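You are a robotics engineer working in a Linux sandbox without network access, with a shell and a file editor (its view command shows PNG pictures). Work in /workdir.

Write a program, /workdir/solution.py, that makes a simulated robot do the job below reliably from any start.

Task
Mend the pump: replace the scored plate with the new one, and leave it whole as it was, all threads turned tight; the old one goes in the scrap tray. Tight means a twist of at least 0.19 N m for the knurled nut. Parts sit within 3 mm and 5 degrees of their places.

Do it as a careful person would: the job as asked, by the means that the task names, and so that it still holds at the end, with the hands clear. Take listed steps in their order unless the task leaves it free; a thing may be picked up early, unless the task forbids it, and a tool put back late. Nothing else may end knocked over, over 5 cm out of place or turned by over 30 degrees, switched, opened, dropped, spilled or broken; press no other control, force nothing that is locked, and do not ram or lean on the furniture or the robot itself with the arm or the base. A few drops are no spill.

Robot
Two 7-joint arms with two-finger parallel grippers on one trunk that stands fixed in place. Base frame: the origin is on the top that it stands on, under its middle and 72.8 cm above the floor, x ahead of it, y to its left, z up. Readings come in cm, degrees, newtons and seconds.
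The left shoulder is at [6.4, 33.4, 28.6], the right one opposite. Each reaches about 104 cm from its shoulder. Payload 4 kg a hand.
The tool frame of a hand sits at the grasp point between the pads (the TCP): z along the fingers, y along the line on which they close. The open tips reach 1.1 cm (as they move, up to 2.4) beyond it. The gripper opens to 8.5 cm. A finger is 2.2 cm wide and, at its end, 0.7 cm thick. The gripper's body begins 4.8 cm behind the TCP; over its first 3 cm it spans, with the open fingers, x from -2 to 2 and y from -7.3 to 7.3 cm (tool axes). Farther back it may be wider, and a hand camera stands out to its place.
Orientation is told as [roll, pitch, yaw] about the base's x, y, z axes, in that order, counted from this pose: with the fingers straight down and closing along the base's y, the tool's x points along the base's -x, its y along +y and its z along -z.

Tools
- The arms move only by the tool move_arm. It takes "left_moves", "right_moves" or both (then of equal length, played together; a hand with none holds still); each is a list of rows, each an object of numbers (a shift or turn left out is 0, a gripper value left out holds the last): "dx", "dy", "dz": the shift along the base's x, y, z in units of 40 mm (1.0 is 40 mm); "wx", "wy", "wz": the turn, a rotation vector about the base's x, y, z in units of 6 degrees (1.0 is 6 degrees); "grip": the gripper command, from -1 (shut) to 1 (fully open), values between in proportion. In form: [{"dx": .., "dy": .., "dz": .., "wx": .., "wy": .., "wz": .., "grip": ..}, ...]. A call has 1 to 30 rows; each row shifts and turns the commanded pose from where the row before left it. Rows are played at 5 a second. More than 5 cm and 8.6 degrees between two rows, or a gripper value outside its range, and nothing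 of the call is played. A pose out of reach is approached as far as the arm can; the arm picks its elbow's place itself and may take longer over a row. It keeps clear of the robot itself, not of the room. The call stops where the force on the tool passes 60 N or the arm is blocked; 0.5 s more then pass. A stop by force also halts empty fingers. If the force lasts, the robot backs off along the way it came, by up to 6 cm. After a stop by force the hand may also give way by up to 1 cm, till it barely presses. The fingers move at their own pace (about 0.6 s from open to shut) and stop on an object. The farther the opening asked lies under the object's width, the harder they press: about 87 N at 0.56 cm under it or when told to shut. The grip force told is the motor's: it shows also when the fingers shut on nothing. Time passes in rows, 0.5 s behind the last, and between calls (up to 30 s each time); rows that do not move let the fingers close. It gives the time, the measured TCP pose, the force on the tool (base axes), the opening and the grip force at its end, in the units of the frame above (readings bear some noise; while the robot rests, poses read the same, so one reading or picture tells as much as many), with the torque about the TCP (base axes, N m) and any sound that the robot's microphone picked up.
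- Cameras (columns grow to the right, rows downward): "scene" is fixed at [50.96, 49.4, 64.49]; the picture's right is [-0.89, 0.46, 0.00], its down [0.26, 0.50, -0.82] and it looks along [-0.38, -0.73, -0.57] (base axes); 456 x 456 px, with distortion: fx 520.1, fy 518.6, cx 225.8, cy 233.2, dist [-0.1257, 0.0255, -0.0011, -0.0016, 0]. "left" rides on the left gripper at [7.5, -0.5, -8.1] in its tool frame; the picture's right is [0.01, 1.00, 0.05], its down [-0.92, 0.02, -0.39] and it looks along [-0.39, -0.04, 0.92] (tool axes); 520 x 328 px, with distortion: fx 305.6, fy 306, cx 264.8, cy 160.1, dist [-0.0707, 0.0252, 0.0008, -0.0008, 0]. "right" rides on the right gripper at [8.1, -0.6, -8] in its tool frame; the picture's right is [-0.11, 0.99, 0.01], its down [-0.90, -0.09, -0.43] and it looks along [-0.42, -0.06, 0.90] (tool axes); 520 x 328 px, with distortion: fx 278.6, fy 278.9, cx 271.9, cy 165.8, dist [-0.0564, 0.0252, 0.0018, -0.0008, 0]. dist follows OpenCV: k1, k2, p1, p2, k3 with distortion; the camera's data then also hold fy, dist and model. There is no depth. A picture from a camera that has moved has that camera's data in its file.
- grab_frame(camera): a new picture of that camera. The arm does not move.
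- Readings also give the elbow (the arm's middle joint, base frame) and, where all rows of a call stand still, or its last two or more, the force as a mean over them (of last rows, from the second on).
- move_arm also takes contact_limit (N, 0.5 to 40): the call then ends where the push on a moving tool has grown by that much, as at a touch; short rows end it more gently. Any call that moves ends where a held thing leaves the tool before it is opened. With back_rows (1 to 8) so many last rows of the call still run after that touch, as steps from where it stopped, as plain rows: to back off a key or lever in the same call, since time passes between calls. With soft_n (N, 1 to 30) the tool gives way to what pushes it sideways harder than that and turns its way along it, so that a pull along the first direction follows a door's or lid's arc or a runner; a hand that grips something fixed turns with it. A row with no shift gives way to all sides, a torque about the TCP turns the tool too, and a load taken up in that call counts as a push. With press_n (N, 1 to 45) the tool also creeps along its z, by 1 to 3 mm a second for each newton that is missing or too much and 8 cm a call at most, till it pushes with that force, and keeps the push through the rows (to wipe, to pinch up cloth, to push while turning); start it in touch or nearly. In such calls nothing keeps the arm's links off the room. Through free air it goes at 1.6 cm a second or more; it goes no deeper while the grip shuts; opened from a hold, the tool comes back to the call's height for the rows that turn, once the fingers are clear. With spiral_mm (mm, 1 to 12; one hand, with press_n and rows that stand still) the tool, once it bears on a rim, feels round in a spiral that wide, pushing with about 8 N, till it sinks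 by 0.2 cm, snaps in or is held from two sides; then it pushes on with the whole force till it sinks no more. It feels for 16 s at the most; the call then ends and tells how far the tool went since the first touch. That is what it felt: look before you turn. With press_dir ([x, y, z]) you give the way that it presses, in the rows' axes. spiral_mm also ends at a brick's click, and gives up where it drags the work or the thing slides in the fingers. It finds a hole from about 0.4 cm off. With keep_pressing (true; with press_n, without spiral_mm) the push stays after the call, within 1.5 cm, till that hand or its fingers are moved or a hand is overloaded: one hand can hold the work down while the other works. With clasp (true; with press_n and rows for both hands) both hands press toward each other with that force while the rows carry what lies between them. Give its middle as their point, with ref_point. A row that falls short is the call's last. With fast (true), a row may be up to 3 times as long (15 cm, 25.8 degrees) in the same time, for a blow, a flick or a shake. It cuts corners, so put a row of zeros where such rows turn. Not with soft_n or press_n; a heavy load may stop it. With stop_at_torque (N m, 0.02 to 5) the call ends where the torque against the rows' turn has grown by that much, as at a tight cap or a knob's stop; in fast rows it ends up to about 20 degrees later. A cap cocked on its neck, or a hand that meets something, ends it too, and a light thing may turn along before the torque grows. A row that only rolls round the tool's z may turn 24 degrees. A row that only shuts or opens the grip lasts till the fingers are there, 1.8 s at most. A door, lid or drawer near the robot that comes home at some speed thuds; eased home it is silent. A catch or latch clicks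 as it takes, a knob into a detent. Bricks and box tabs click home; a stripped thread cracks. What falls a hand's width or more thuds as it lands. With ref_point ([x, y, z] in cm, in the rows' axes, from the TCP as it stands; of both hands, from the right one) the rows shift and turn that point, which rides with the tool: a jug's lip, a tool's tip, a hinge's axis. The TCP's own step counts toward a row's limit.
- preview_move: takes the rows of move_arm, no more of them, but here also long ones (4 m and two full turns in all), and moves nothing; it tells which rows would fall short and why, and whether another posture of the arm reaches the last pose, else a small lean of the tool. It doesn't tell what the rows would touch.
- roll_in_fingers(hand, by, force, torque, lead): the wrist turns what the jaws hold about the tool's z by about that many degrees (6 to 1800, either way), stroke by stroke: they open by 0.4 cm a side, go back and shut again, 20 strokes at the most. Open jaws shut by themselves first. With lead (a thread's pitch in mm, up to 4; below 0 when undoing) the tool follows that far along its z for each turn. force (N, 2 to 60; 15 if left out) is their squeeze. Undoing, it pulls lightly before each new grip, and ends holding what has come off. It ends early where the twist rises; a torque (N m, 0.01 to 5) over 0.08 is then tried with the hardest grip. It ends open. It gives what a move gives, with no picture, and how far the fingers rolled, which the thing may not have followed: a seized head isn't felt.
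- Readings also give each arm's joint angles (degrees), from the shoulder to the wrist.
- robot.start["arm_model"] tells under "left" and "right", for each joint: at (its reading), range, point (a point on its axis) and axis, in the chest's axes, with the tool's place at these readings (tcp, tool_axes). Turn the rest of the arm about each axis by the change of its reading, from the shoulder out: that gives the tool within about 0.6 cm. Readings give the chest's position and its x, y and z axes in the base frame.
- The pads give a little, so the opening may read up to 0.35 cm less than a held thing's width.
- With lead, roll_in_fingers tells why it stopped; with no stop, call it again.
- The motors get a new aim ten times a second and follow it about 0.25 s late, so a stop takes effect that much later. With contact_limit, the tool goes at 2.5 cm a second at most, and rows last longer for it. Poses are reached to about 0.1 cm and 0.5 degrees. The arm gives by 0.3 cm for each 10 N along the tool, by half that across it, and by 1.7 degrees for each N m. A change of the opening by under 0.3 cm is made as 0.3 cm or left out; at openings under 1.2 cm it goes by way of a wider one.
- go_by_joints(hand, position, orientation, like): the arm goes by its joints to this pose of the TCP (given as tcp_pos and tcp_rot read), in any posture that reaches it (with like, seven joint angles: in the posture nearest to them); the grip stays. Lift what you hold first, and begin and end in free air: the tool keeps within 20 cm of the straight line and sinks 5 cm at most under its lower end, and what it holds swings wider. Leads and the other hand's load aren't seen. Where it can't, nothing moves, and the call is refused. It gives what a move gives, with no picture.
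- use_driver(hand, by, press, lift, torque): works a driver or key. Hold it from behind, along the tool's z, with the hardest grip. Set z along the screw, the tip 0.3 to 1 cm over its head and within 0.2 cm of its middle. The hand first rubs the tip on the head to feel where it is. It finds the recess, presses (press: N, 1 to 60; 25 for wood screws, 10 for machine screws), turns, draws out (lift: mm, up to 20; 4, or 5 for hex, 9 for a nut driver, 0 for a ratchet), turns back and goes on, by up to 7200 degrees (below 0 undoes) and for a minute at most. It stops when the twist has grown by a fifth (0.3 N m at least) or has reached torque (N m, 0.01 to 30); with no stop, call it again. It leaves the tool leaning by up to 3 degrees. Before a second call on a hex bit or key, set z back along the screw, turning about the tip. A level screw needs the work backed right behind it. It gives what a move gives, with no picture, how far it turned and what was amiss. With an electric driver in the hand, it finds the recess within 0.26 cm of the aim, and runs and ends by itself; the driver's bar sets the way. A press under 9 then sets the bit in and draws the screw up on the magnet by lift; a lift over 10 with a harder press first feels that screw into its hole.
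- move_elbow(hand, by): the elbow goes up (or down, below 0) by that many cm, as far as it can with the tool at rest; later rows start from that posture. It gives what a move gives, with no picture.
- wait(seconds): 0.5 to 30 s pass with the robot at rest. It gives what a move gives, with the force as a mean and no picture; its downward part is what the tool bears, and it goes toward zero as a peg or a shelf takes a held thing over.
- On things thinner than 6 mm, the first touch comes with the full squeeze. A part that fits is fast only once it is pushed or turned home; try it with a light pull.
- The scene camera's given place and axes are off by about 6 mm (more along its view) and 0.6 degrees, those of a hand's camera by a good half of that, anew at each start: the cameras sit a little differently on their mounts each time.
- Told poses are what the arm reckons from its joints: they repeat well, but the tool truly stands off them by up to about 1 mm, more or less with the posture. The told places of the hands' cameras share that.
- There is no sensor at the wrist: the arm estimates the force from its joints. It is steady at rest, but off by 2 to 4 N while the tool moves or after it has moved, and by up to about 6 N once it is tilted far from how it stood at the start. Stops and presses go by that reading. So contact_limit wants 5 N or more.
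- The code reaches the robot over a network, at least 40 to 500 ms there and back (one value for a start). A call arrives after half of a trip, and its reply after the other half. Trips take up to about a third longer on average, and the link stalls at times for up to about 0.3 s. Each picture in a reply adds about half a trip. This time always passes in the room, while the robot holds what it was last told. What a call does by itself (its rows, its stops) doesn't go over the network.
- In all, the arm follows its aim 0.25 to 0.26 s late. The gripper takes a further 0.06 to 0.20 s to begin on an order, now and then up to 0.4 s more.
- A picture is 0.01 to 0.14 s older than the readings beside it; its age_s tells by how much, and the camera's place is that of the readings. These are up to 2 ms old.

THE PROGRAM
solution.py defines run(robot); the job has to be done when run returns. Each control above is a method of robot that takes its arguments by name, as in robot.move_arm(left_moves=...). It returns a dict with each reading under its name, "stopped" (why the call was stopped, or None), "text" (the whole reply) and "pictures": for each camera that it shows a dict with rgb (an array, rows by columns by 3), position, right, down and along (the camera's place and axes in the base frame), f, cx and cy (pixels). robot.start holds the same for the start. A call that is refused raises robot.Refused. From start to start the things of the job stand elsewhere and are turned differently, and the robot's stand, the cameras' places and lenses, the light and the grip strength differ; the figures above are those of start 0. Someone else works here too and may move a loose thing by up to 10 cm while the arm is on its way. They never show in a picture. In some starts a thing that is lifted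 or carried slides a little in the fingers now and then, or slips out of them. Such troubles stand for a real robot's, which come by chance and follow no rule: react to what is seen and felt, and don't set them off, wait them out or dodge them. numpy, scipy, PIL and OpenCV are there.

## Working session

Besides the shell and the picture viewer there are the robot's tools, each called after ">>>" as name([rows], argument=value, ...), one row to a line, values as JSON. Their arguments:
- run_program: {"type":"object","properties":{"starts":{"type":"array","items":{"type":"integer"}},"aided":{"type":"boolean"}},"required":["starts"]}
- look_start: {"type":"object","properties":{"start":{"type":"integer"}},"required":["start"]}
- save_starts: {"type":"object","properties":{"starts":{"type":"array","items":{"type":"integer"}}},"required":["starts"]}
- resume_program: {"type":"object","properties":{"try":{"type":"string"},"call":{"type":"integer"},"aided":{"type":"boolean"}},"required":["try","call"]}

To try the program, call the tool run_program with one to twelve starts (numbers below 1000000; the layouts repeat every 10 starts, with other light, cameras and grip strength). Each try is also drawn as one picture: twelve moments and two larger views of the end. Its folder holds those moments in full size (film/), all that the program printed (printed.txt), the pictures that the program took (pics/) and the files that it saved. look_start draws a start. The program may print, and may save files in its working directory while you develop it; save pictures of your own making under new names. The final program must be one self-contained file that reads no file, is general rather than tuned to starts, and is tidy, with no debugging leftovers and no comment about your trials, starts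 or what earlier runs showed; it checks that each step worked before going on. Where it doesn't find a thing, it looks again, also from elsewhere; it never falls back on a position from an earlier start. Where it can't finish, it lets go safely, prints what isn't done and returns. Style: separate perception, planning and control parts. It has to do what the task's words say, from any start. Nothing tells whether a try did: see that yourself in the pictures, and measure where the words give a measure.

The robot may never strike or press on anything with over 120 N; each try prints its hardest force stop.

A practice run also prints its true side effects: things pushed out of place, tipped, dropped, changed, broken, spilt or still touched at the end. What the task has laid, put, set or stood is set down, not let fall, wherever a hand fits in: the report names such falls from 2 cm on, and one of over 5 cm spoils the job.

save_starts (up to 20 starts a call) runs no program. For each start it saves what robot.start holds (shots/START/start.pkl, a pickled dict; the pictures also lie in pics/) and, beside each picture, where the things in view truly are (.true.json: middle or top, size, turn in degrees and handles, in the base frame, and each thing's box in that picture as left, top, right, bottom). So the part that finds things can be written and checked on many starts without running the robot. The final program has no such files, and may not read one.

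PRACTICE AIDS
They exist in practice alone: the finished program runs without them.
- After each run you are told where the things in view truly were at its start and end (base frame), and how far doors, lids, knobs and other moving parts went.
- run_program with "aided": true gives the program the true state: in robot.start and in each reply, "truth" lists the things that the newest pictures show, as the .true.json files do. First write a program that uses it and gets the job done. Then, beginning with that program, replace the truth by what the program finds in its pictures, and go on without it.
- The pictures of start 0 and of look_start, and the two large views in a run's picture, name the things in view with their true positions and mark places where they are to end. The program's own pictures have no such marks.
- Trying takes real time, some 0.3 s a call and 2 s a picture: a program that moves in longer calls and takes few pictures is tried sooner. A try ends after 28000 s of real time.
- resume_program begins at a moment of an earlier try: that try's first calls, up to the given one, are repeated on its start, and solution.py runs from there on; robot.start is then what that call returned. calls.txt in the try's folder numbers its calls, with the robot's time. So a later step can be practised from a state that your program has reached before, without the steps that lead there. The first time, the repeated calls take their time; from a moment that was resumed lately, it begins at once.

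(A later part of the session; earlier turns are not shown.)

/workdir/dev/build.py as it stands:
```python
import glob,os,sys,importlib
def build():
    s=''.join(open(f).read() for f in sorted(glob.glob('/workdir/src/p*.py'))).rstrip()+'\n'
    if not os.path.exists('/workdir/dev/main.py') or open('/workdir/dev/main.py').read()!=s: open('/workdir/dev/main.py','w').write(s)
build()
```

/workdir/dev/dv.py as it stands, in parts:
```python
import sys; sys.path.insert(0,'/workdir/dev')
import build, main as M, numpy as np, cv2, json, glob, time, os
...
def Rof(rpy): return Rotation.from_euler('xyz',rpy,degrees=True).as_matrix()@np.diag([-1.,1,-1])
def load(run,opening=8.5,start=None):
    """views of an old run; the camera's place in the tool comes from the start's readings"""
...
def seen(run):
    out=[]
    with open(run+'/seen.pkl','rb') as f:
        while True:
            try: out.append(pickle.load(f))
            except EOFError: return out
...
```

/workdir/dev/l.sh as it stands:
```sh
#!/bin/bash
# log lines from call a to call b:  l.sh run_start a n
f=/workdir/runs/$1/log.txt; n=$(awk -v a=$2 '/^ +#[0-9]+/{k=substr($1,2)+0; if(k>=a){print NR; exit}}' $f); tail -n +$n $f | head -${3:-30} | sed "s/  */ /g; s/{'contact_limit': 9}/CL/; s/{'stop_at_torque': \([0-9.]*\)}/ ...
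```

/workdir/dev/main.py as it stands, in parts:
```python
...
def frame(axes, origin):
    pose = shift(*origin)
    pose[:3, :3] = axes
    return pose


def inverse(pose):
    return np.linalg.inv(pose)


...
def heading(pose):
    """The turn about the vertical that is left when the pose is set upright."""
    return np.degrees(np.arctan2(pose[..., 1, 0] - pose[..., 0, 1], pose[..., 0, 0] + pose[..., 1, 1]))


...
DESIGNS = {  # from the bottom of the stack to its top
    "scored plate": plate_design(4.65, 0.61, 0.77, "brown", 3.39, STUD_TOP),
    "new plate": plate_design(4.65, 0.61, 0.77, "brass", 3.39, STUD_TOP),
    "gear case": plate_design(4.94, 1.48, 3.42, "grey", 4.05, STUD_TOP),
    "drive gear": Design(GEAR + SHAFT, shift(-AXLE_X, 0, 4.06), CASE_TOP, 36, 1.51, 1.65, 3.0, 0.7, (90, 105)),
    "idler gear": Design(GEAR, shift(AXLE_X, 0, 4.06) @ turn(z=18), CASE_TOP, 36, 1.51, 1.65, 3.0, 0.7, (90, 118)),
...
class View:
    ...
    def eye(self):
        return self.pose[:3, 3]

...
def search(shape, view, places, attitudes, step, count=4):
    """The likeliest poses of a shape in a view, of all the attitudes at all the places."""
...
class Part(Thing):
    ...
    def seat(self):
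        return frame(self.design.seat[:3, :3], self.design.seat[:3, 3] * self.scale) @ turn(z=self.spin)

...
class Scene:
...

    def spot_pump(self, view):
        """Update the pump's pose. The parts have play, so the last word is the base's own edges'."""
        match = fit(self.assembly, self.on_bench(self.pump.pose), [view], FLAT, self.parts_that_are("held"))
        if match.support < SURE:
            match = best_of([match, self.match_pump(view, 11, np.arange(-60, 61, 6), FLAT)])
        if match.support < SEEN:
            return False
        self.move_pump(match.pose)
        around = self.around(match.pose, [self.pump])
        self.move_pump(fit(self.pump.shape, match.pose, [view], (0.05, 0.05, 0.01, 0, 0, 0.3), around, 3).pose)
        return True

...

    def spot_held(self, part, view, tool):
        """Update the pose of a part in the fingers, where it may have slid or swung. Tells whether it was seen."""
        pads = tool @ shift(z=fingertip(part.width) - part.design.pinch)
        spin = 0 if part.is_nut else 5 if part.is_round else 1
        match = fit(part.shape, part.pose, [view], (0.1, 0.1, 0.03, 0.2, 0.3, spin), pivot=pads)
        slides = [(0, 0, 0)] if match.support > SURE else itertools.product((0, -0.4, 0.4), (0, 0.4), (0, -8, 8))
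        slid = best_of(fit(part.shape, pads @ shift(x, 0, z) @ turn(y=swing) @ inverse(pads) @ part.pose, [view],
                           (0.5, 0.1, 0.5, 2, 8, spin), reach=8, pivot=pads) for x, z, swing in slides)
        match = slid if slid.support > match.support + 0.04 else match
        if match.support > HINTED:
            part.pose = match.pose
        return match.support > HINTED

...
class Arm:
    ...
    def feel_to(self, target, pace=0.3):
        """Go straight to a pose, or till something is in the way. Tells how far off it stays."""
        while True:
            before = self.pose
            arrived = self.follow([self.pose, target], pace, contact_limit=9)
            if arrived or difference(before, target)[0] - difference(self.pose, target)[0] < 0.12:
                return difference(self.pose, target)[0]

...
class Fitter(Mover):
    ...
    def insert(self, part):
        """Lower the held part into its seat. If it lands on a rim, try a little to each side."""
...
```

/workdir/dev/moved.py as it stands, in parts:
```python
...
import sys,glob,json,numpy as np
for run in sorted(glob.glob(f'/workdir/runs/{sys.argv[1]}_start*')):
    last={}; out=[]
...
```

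```bash
cd /workdir && cat > dev/ins.py <<'EOF'
"""insertions: where the held part was, in its seat's frame, at each stop"""
import sys; sys.path.insert(0,'/workdir/dev')
from dv import *
import re
def rd(l):
    a=re.findall(r'\[([^\]]*)\]',l); return frame(Rof(np.array(a[1].split(),float)),np.array(a[0].split(),float)),np.array(a[2].split(),float)
for run in sorted(glob.glob(f'runs/{sys.argv[1]}_start*')):
    if not os.path.exists(run+'/seen.pkl'): continue
    S={(e[0],e[1]):e for e in seen(run)}; name=None; out=[]
    for l in open(run+'/log.txt'):
        if l.startswith('  insert'): name=l.strip()[7:]; out=[]; g=None; lastlev=None
        if not name: continue
        if 'spot_held' in l or 'spot_pump' in l:
            f=l.split()[0]; e=S.get((f,'pump')) or S[(f,name)]; th={n:p for n,p,_ in e[4]}; sc=e[3]; hand=f.split('_')[1][0]
            tool=pickle.load(open(f'{run}/pics/{f[:-4]}.pk','rb'))[2]; g=inverse(tool)@th[name]; seat=th['pump']@frame(np.eye(3),DESIGNS[name].seat[:3,3]*[sc,sc,0]); lastlev=None
        elif 'contact_limit' in l and g is not None:
            p,F=rd(l); r=inverse(seat)@p@g; lev=r[2,3]/sc; txt=f"({r[0,3]:.2f},{r[1,3]:.2f},{(heading(r)+90)%180-90:.1f})".replace('0.','.')
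            if 'STOP' in l and (lastlev is None or lastlev-lev>0.15): out.append(f"{lev:.2f}"+txt); lastlev=lev
            fin=f"={lev-DESIGNS[name].seat[2,3]:.2f}"+txt
        elif 'MISHAP' in l or (re.search(r' w [0-9.]+ 0\.[0-9] ',l)):
            if len(sys.argv)<3 or any(a in name for a in sys.argv[2:]): print(run.split('start')[1],hand,name,*out,'FAIL' if 'MISH' in l else fin)
            name=None
EOF
python dev/ins.py 018
```

```text
4 r new plate 6.90(-.02,.02,.0) 6.93(.01,.04,.3) 6.87(.09,.01,-.1) 8.58(-.16,.05,.0) 8.48(.04,.16,1.0) 8.56(.02,-.12,-.8) FAIL
4 r new plate 6.84(-.05,.00,.1) 6.88(-.01,.02,.5) 6.90(.04,.03,-.3) 6.89(-.04,.01,-.0) 8.50(-.07,.14,1.0) 8.57(-.05,-.14,-.7) FAIL
4 r new plate 6.90(-.04,.04,.1) 6.89(-.06,-.00,.2) 8.57(.12,-.02,-.4) 6.86(-.03,-.02,.1) 8.52(.01,.11,.8) 8.56(.02,-.16,-.7) FAIL
4 r new plate 6.87(-.04,-.01,-.2) 6.89(-.05,.00,.5) 8.44(.05,.02,-.3) 6.88(.04,.00,-.3) 6.31(.02,.02,-.4) 8.50(-.06,-.05,.0) 6.87(-.05,-.05,.1) 7.90(-.09,.12,.6) 8.56(.01,-.14,-1.0) 7.92(-.04,-.14,-.7) FAIL
4 r new plate =0.02(.00,-.03,.1)
4 r gear case =-0.02(.04,.04,.1)
4 l drive gear =0.05(-.01,.01,-.2)
4 l idler gear 5.50(-.16,-.04,18.3) =-0.03(.03,.01,18.3)
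4 l seal plate =0.06(-.03,-.00,.2)
4 l cover =0.01(-.02,.01,.1)
4 l second nut =0.71(.03,-.02,3.0)
4 l first nut 8.00(.00,.03,3.1) =0.73(.01,.03,3.1)
4 l coupling =0.02(.04,.02,.1)
5 l new plate 6.89(.03,.03,-.2) =0.03(.01,.03,.3)
6 r new plate 6.87(.03,-.02,-.1) 6.33(.03,-.02,-.1) 6.88(.01,.05,.4) 8.58(.22,-.00,-.7) 6.88(.11,-.02,-.7) 8.63(-.19,.03,-.0) 7.65(-.05,.11,.6) 8.57(-.08,-.17,-1.1) FAIL
6 r new plate =0.02(.04,.02,-.2)
6 l new plate 6.41(-.01,.03,-.1) 8.60(-.03,-.03,.5) 8.59(.19,.03,-.3) =-0.00(-.18,.02,.2)
6 l gear case =0.02(.07,-.03,.1)
6 l drive gear =0.00(-.02,.06,.1)
6 l idler gear =-0.08(-.06,.02,17.5)
6 l seal plate 6.88(.02,-.01,.1) =0.02(.01,.01,.1)
6 l cover =-0.05(-.04,-.02,-.1)
6 l second nut =0.77(-.00,-.02,-74.9)
6 l first nut =0.81(-.02,.00,-75.4)
6 l coupling =0.01(.04,.01,.5)
7 l new plate =0.04(.00,.03,.2)
7 l new plate =0.03(.01,.00,.0)
7 l new plate =0.02(.03,-.06,.2)
7 l gear case =0.01(.04,-.02,.0)
7 l drive gear =0.01(.02,-.03,-.5)
7 l idler gear =0.03(-.01,.01,17.7)
7 l seal plate 6.87(-.00,-.05,.1) 6.35(.02,-.04,.1) 6.87(-.07,-.06,.4) 6.34(-.03,-.03,.4) 6.98(.00,-.06,-.4) 8.55(-.10,-.05,.1) 7.55(-.08,-.02,.5) FAIL
7 l seal plate 8.60(-.08,.01,-.1) 8.60(-.09,-.06,.2) 8.60(.04,-.00,-.4) 8.60(-.17,.04,-.2) 8.57(-.04,.14,1.0) 6.87(-.15,.18,.5) 8.60(-.11,-.19,-1.0) FAIL
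7 l seal plate 8.58(-.02,-.07,.0) 8.62(-.06,.06,.3) 6.88(.06,-.00,-.5) 6.83(-.10,-.08,-.1) =0.03(-.10,.01,-.1)
7 l cover 6.88(-.03,-.06,.2) 8.59(-.08,-.08,.3) 6.54(.09,-.01,.2) 8.58(-.17,-.04,-.3) 8.55(.01,.12,.8) 8.41(.00,-.15,-.7) 7.96(.04,-.15,-.7) FAIL
7 l cover 6.90(-.07,-.02,.2) 6.84(-.04,-.03,.4) =-0.04(.07,-.04,-.2)
7 l second nut =0.88(-.00,-.02,-59.6)
7 l first nut =0.86(-.02,-.03,29.7)
7 l coupling =0.11(.01,-.03,-.7)
8 r new plate 6.90(.00,-.01,.1) =0.02(-.02,-.01,.4)
8 l gear case =0.00(.03,.00,.1)
8 l drive gear =0.00(.03,-.05,-.3)
8 l idler gear =-0.00(-.03,.01,18.1)
8 l seal plate =0.04(-.03,.02,.0)
8 l cover 6.84(-.01,.01,-.0) =-0.06(.01,.01,.5)
8 l second nut 8.13(.01,-.06,3.1) =0.86(.01,-.06,3.1)
8 l first nut 8.13(.01,-.04,3.3) =0.86(.01,-.04,29.9)
8 l coupling =0.02(-.07,.02,-1.5)
9 l new plate 6.85(-.03,-.02,.0) =-0.01(-.05,.02,.0)
```

```bash
cd /workdir && cat > dev/tight.py <<'EOF'
import sys,glob,re,numpy as np
for run in sorted(glob.glob(f'/workdir/runs/{sys.argv[1]}_start*')):
    on=False; out=''; h0=None; last=None
    for l in open(run+'/log.txt'):
        if l.startswith('  tighten'): on=True; out=run.split('start')[1]+' '+l.split()[1]+':'; h0=None
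        elif on and (l.startswith('STEP') or l.startswith('END') or 'MISHAP' in l): on=False; print(out,f'rise {rise}',l.strip() if 'MISH' in l else '')
        elif on:
            m=re.search(r'rise ([-0-9.]+)',l)
            if m: rise=m[1]
            m=re.search(r"stop_at_torque': ([0-9.]+).* Mz ([-0-9.]+) w [0-9.]+ ([0-9.]+)",l)
            if m:
                if m[1]=='0.4': out+=('!'+rise if 'STOP' in l else '.')
                else: out+=(f' g{float(m[3]):.0f}' if last!='t' else '')+f" {100*float(m[2]):.0f}"+('!' if 'STOP' in l else ''); last='t'
            elif re.search(r' w [0-9.]+ 0\.\d ',l): last='o'
            m=re.search(r'spot_pump True.* h([-0-9.]+) t',l)
            if m:
                h=float(m[1])
                if h0 is not None and abs(h-h0)>1: out+=f'[{h-h0:.0f}]'
                h0=h
EOF
python dev/tight.py 018
```

```text
4 second:....... g88 7 -2 1 7 14 9 -4 0 -13 8 -3 8 -12 -4 -1 0 6 1 5 0 g89 7 10 18 3 13 0 10 -4 -1 0 1 12 2 19 6 58 -16! -33! g89 -44! -45! -54! rise -0.02 
4 first:........ g89 8 5 13 20 6 11 3 12 7 19 14 15 11 10 0 2 6 20 -5 18 g89 7 4 -2 6 2 11 -1 21 -11 69 -57! 3! g89 -54! -49! -48! rise -0.02 
6 second:......... g92 -4 3 6 0 -4 -2 -2 -3 3 4 -7 -5 -1 -3 -1 2 6 10 -3 3 g92 -4 3 -4 -5 -1 9 29 44 25 33 13! g92 14 -26! -1![-8] rise -0.00 
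6 first:.............. g92 -6 -7 -8 -3 0 -5 8 4 0 2 2 g92 2 10 3 1 -2 -10 -12 -11 -14 -10 -4 g92 -7 -7 -2 -2 -1 -7 7 13 4 -9 -11 g92 3 23 28 33 38 64[-4] g92 -34! -54! 28 18[-4] rise 0.03 
7 second:........................ g66 4 -9 1 -4 -16 -6 0 0 g65 -7 -3 -3 -8 5 2 5 -3 g66 6 4 2 9 13 3 11 17 g65 21 12 23 17 -38! -34! g66 36 26 50 33 44 rise 0.01 
7 first:.......... g66 -13 1 7 -10 -6 -14 1 1 -8 -3 -17 -2 -4 -2 1 -3 5 -34! -32! -35! g66 40 44 31 29 35 14 29 3 -45! -45! -23! rise -0.01 
8 second:.......... g36 -7 -5 7 -1 1 5 9 1 2 4 -2 -11 -8 10 1 14 5 -5 15 10 g35 6 -4 0 11 38 47 61 g35 -47! -41! -29! rise -0.02 
8 first:.......... g36 -2 8 2 2 -4 1 -4 0 -3 9 1 0 1 3 -5 4 -3 3 7 4 g36 9 -1 6 -1 -3 12 10 3 13 65 -52! 68 g36 -35! -74! -34! rise -0.01 
```

```bash
cd /workdir && python - <<'EOF'
import glob,re,numpy as np
D=[];A=[]
for f in glob.glob('runs/018_start*/log.txt'):
    prev=None
    for l in open(f):
        m=re.search(r"^ +#\d+ .* Mz ([-0-9.]+) w [0-9.]+ ([0-9.]+)",l)
        if not m: continue
        if prev is not None and float(m[2])<1: D.append(prev-float(m[1])); A.append(float(m[1]))
        prev=float(m[1]) if "'stop_at_torque': 1.0" in l else None
print(len(D),np.mean(D),np.std(D),np.percentile(D,[0,1,99,100]),np.mean(A),np.std(A))
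EOF
grep -n "stop_at_torque': 0.6" runs/018_start8/log.txt | grep -m1 "Mz 0.61" | cut -d: -f1 | xargs -I{} awk 'NR>={}-3 && NR<{}+16' runs/018_start8/log.txt | grep "#" | sed 's/  */ /g; s/ q \[[^]]*\]//' | cut -c1-220; grep -m1 "torque" runs/018_start8/calls.txt | cut -c1-200
dev/l.sh 018_start5 72 8; dev/l.sh 018_start7 716 9;  dev/l.sh 018_start6 574 26 150 | grep -v "^ #"
```

```text
303 -0.008382838283828385 0.05372917021393629 [-0.18   -0.1498  0.1398  0.2   ] -0.06287128712871287 0.11653413472072882
 #815 1403.9 l 4 {'stop_at_torque': 0.6} [ 22.53 -28.46 9.84] [ 0.1 -0.2 153.8] F [-2. 6. 8.] Mz 0.47 w 2.77 36.3 
 #817 1406.1 l 4 {'stop_at_torque': 0.6} [ 22.61 -28.51 9.86] [ 0.4 -0.4 141.8] F [-1. 6. 8.] Mz 0.61 w 2.77 36.0 
 #819 1408.0 l 1 [ 22.61 -28.51 9.86] [ 0.3 -0.4 141.1] F [0. 4. 1.] Mz 0.37 w 2.77 35.9 
 #820 1410.0 l 2 [ 22.54 -28.53 9.85] [ 0.4 -0.3 141. ] F [-1. 1. 1.] Mz 0.03 w 3.6 0.1 
 #821 1413.0 l 12 [ 22.51 -28.53 9.9 ] [ 0. -0.4 -134.7] F [0. 2. 2.] Mz 0.07 w 3.6 0.0 
 #823 1414.4 l 2 [ 22.56 -28.45 9.89] [ -0.1 0.1 -134.8] F [0. 1. 2.] Mz 0.01 w 3.6 0.1 
 #824 1415.6 l 2 [ 22.58 -28.47 9.89] [ -0.1 0.1 -134.8] F [1. 1. 2.] Mz 0.16 w 2.74 36.2 
 #825 1416.4 l 1 [ 22.58 -28.47 9.89] [ -0.1 0.1 -134.8] F [-1. 6. 10.] Mz -0.08 w 2.74 35.5 
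 #826 1417.4 l 4 {'stop_at_torque': 0.6} [ 22.52 -28.5 9.87] [ -0.1 0. -136.4] F [-0. 1. 4.] Mz -0.47 w 2.74 35.3 STOP stopped in row 2 (left hand): the torque grew by the amount 
 #828 1418.8 l 4 {'stop_at_torque': 0.6} [ 22.53 -28.49 9.87] [ -0.1 -0.1 -138. ] F [ 1. -0. 3.] Mz -0.41 w 2.66 35.3 STOP stopped in row 3 (left hand): the torque grew by the amount 
 #72 162.8 l 2 [10.77 -13.73 13.53] [0.1 -0.1 -19.9] F [-1 1 1] Mz 0.08 w 3.37 0.0 q [59 39 -40 95 29 56 91] 
 093 spot_pump True 0.66/0.66/0.66x2 (10.92,-12.37,-0.34 h85.1 t0.0) ERR [0.02 0.03 -0 ] yaw 0.1 tt 0 0.2s
 093 spot coupling True 0.62/0.62/0.61x14 seated (10.81,-13.79,6.84 h84.4 t0.0) rise 0.00 ERR [0.01 0.01 0.05] yaw -0.6 tt 0 0.2s
 #74 164.3 l 2 [10.82 -13.84 13.63] [0.1 -0.1 -19.9] F [-2 0 1] Mz 0.18 w 3.37 0.1 q [59 39 -40 95 29 57 91] 
 #75 166.8 l 9 CL [10.83 -13.78 10.12] [-0.2 0.3 -19.9] F [2 1 3] Mz 0.09 w 3.33 0.1 q [60 42 -38 98 31 52 89] STOP stopped in row 9 (left hand): force 
 #76 167.8 l 2 CL [10.82 -13.83 10.11] [-0.5 -0.4 -19.9] F [1 3 10] Mz 0.08 w 3.37 0.1 q [60 41 -38 98 32 51 88] 
MISHAP #76 the fingers didn't get round the coupling
 #77 169.3 l 4 [10.76 -13.78 13.3 ] [-0.1 -0.2 -19.9] F [1 2 1] Mz 0.15 w 3.37 0.2 q [59 39 -40 96 29 56 90] 
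 #716 1452.4 l 17 CL [16.26 -17.03 9.73] [-0.5 10 82.7] F [2 -1 -4] Mz 0.14 w 5.44 38.2 q [70 36 -9 101 4 34 17] STOP stopped in row 11 (left hand): force 
 #717 1454.2 l 9 CL [16.26 -17.02 9.71] [-0.7 10.4 82.6] F [3 1 -1] Mz 0.15 w 5.44 38.1 q [70 36 -9 102 4 33 17] STOP stopped in row 4 (left hand): force 
 #718 1456.5 l 7 [15.88 -16.1 11.39] [0.5 8.9 83.3] F [0 3 -35] Mz -0.04 w 5.44 38.2 q [70 34 -10 101 3 38 17] 
 #719 1458.5 l 5 [16.37 -17.41 12.99] [-1.2 10.9 82.3] F [0 3 -35] Mz 0.09 w 5.44 38.2 q [70 32 -10 99 4 38 17] 
 #720 1460.1 l 3 [16.55 -18.08 15.13] [-1.7 13.5 82.7] F [1 -2 6] Mz 0.08 w 5.44 38.6 q [69 30 -10 100 3 38 17] 
MISHAP #720 the arm fell short
 plan move seal plate seat Move(3,left,seat,(16.25,-17.21,5.60 h82.4 t0.0)) 0.0s
 put seal plate Move(3,left,seat,(16.25,-17.21,5.60 h82.4 t0.0))
 #722 1462.5 l 4 [16.16 -16.57 12.18] [0 9.7 82.2] F [0 0 8] Mz 0.15 w 5.44 38.7 q [69 33 -10 100 4 38 18] 
 find new plate
 look_at [20.33 -44.57 0.29] 22
 633 spot new plate True 0.08/0.77/0.09x61 loose (23.94,-48.40,1.30 h-73.0 t10.6) ERR [-0.05 -0.05 0 ] yaw -0.0 tt 11 1.9s
 plan move new plate seat Move(81,left,seat,(14.18,-16.00,3.41 h-83.8 t0.0)) 1.1s
 pick new plate Move(81,left,seat,(14.18,-16.00,3.41 h-83.8 t0.0))
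 look_at [14.18 -16 4.32] 28 None
 640 spot_pump True 0.59/0.59/0.59x2 (14.21,-16.00,0.04 h-83.7 t0.0) ERR [0.01 0 0.06] yaw 0.3 tt 0 0.1s
 close_on new plate (-3.04,0.00,2.44 h180.0 t145.0)
 644 spot new plate True 0.07/0.79/0.19x58 loose (31.14,-48.72,1.29 h-115.0 t10.5) ERR [0.02 0.03 -0.01] yaw -0.0 tt 10 1.8s
MISHAP #590 the new plate has moved
 plan move new plate seat Move(46,right,seat,(14.21,-16.00,3.45 h-83.7 t0.0)) 0.0s
 pick new plate Move(46,right,seat,(14.21,-16.00,3.45 h-83.7 t0.0))
 look_at [14.21 -16 4.36] 28 None
```

```bash
cd /workdir && cat > dev/sup.py <<'EOF'
import sys,glob,re,numpy as np,collections
D=collections.defaultdict(list); bad=[]
for f in sorted(glob.glob(f'/workdir/runs/{sys.argv[1]}_start*/log.txt')):
    for l in open(f):
        m=re.match(r' +(\d+)_\w+.png (spot|spot_held|spot_pump|shows_pump|pump_stands_flat) (.*?) ?(True|False) ([0-9.]+)/([0-9.]+)/\S+ (\w*)',l)
        if not m: continue
        e=re.search(r'ERR \[([^\]]*)\] yaw ([-0-9.]+)',l); err=np.array(e[1].split(),float) if e else np.zeros(3); y=abs(float(e[2])) if e and 'nut' not in l else 0
        k=(m[2],m[3].replace('first ','').replace('second ',''),m[7])
        if m[4]=='True' and (np.abs(err).max()>0.22 or y>4): bad.append(f"{f.split('start')[1][:-8]}/{m[1]} {' '.join(k)} {m[6]} {err} y{y}")
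        elif m[4]=='True': D[k].append((float(m[6]),np.abs(err[:2]).max(),abs(err[2]),y))
for k,v in sorted(D.items()):
    v=np.array(v); print(' '.join(k),len(v),'sup',np.percentile(v[:,0],[0,5,50]).round(2),'err',v[:,1:].max(0))
print(*bad[:int(sys.argv[2]) if len(sys.argv)>2 else 12],sep='\n'); print(len(bad))
EOF
python dev/sup.py 018
```

```text
pump_stands_flat   16 sup [0.48 0.53 0.66] err [0.09 0.09 0.5 ]
shows_pump   69 sup [0.22 0.33 0.45] err [0.21 0.08 0.7 ]
spot coupling loose 17 sup [0.52 0.54 0.61] err [0.12 0.07 2.1 ]
spot coupling seated 23 sup [0.48 0.54 0.62] err [0.14 0.13 1.7 ]
spot cover loose 16 sup [0.74 0.76 0.86] err [0.12 0.09 0.6 ]
spot cover seated 32 sup [0.57 0.6  0.74] err [0.08 0.08 0.6 ]
spot drive gear loose 15 sup [0.62 0.62 0.65] err [0.09 0.09 0.5 ]
spot drive gear seated 18 sup [0.49 0.49 0.53] err [0.1  0.08 0.6 ]
spot gear case loose 14 sup [0.79 0.8  0.84] err [0.1  0.08 0.5 ]
spot gear case seated 16 sup [0.68 0.72 0.79] err [0.07 0.13 0.4 ]
spot idler gear loose 24 sup [0.35 0.36 0.68] err [0.15 0.09 0.6 ]
spot idler gear seated 20 sup [0.42 0.45 0.53] err [0.1  0.08 0.6 ]
spot new plate loose 28 sup [0.7  0.72 0.84] err [0.1  0.17 0.7 ]
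spot new plate seated 10 sup [0.6  0.61 0.73] err [0.09 0.07 0.5 ]
spot nut loose 32 sup [0.56 0.57 0.63] err [0.14 0.08 0.  ]
spot nut seated 1203 sup [0.39 0.47 0.56] err [0.16 0.13 0.  ]
spot scored plate loose 6 sup [0.76 0.77 0.86] err [0.09 0.12 0.4 ]
spot scored plate seated 12 sup [0.73 0.73 0.76] err [0.13 0.08 0.4 ]
spot seal plate loose 22 sup [0.39 0.61 0.84] err [0.13 0.09 0.6 ]
spot seal plate seated 20 sup [0.64 0.69 0.78] err [0.12 0.1  0.6 ]
spot_held coupling held 25 sup [0.46 0.49 0.56] err [0.11 0.15 1.9 ]
spot_held cover held 32 sup [0.62 0.71 0.78] err [0.09 0.14 0.6 ]
spot_held drive gear held 22 sup [0.47 0.48 0.54] err [0.15 0.13 1.  ]
spot_held gear case held 20 sup [0.69 0.73 0.77] err [0.1  0.11 0.5 ]
spot_held idler gear held 23 sup [0.5  0.52 0.6 ] err [0.11 0.1  1.  ]
spot_held new plate held 55 sup [0.72 0.75 0.8 ] err [0.1  0.12 1.  ]
spot_held nut held 48 sup [0.47 0.47 0.55] err [0.15 0.13 0.  ]
spot_held scored plate held 12 sup [0.73 0.74 0.82] err [0.09 0.14 0.3 ]
spot_held seal plate held 39 sup [0.55 0.73 0.79] err [0.12 0.12 0.5 ]
spot_pump   1430 sup [0.36 0.52 0.64] err [0.19 0.15 0.6 ]
5/088 spot new plate loose 0.62 [0.13 0.04 0.37] y0.6
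6/124 spot_held coupling held 0.49 [0.1  0.15 0.29] y1.9
7/782 shows_pump   0.33 [ 0.05  0.29 -0.04] y0.6
7/791 shows_pump   0.36 [ 0.05  0.29 -0.04] y0.6
7/800 shows_pump   0.34 [ 0.05  0.29 -0.04] y0.6
7/807 shows_pump   0.23 [ 0.05  0.29 -0.04] y0.6
7/816 shows_pump   0.39 [ 0.05  0.29 -0.04] y0.6
7/825 shows_pump   0.38 [ 0.05  0.29 -0.04] y0.6
7/837 shows_pump   0.34 [ 0.05  0.29 -0.04] y0.6
7/845 shows_pump   0.36 [ 0.05  0.29 -0.04] y0.6
10
```

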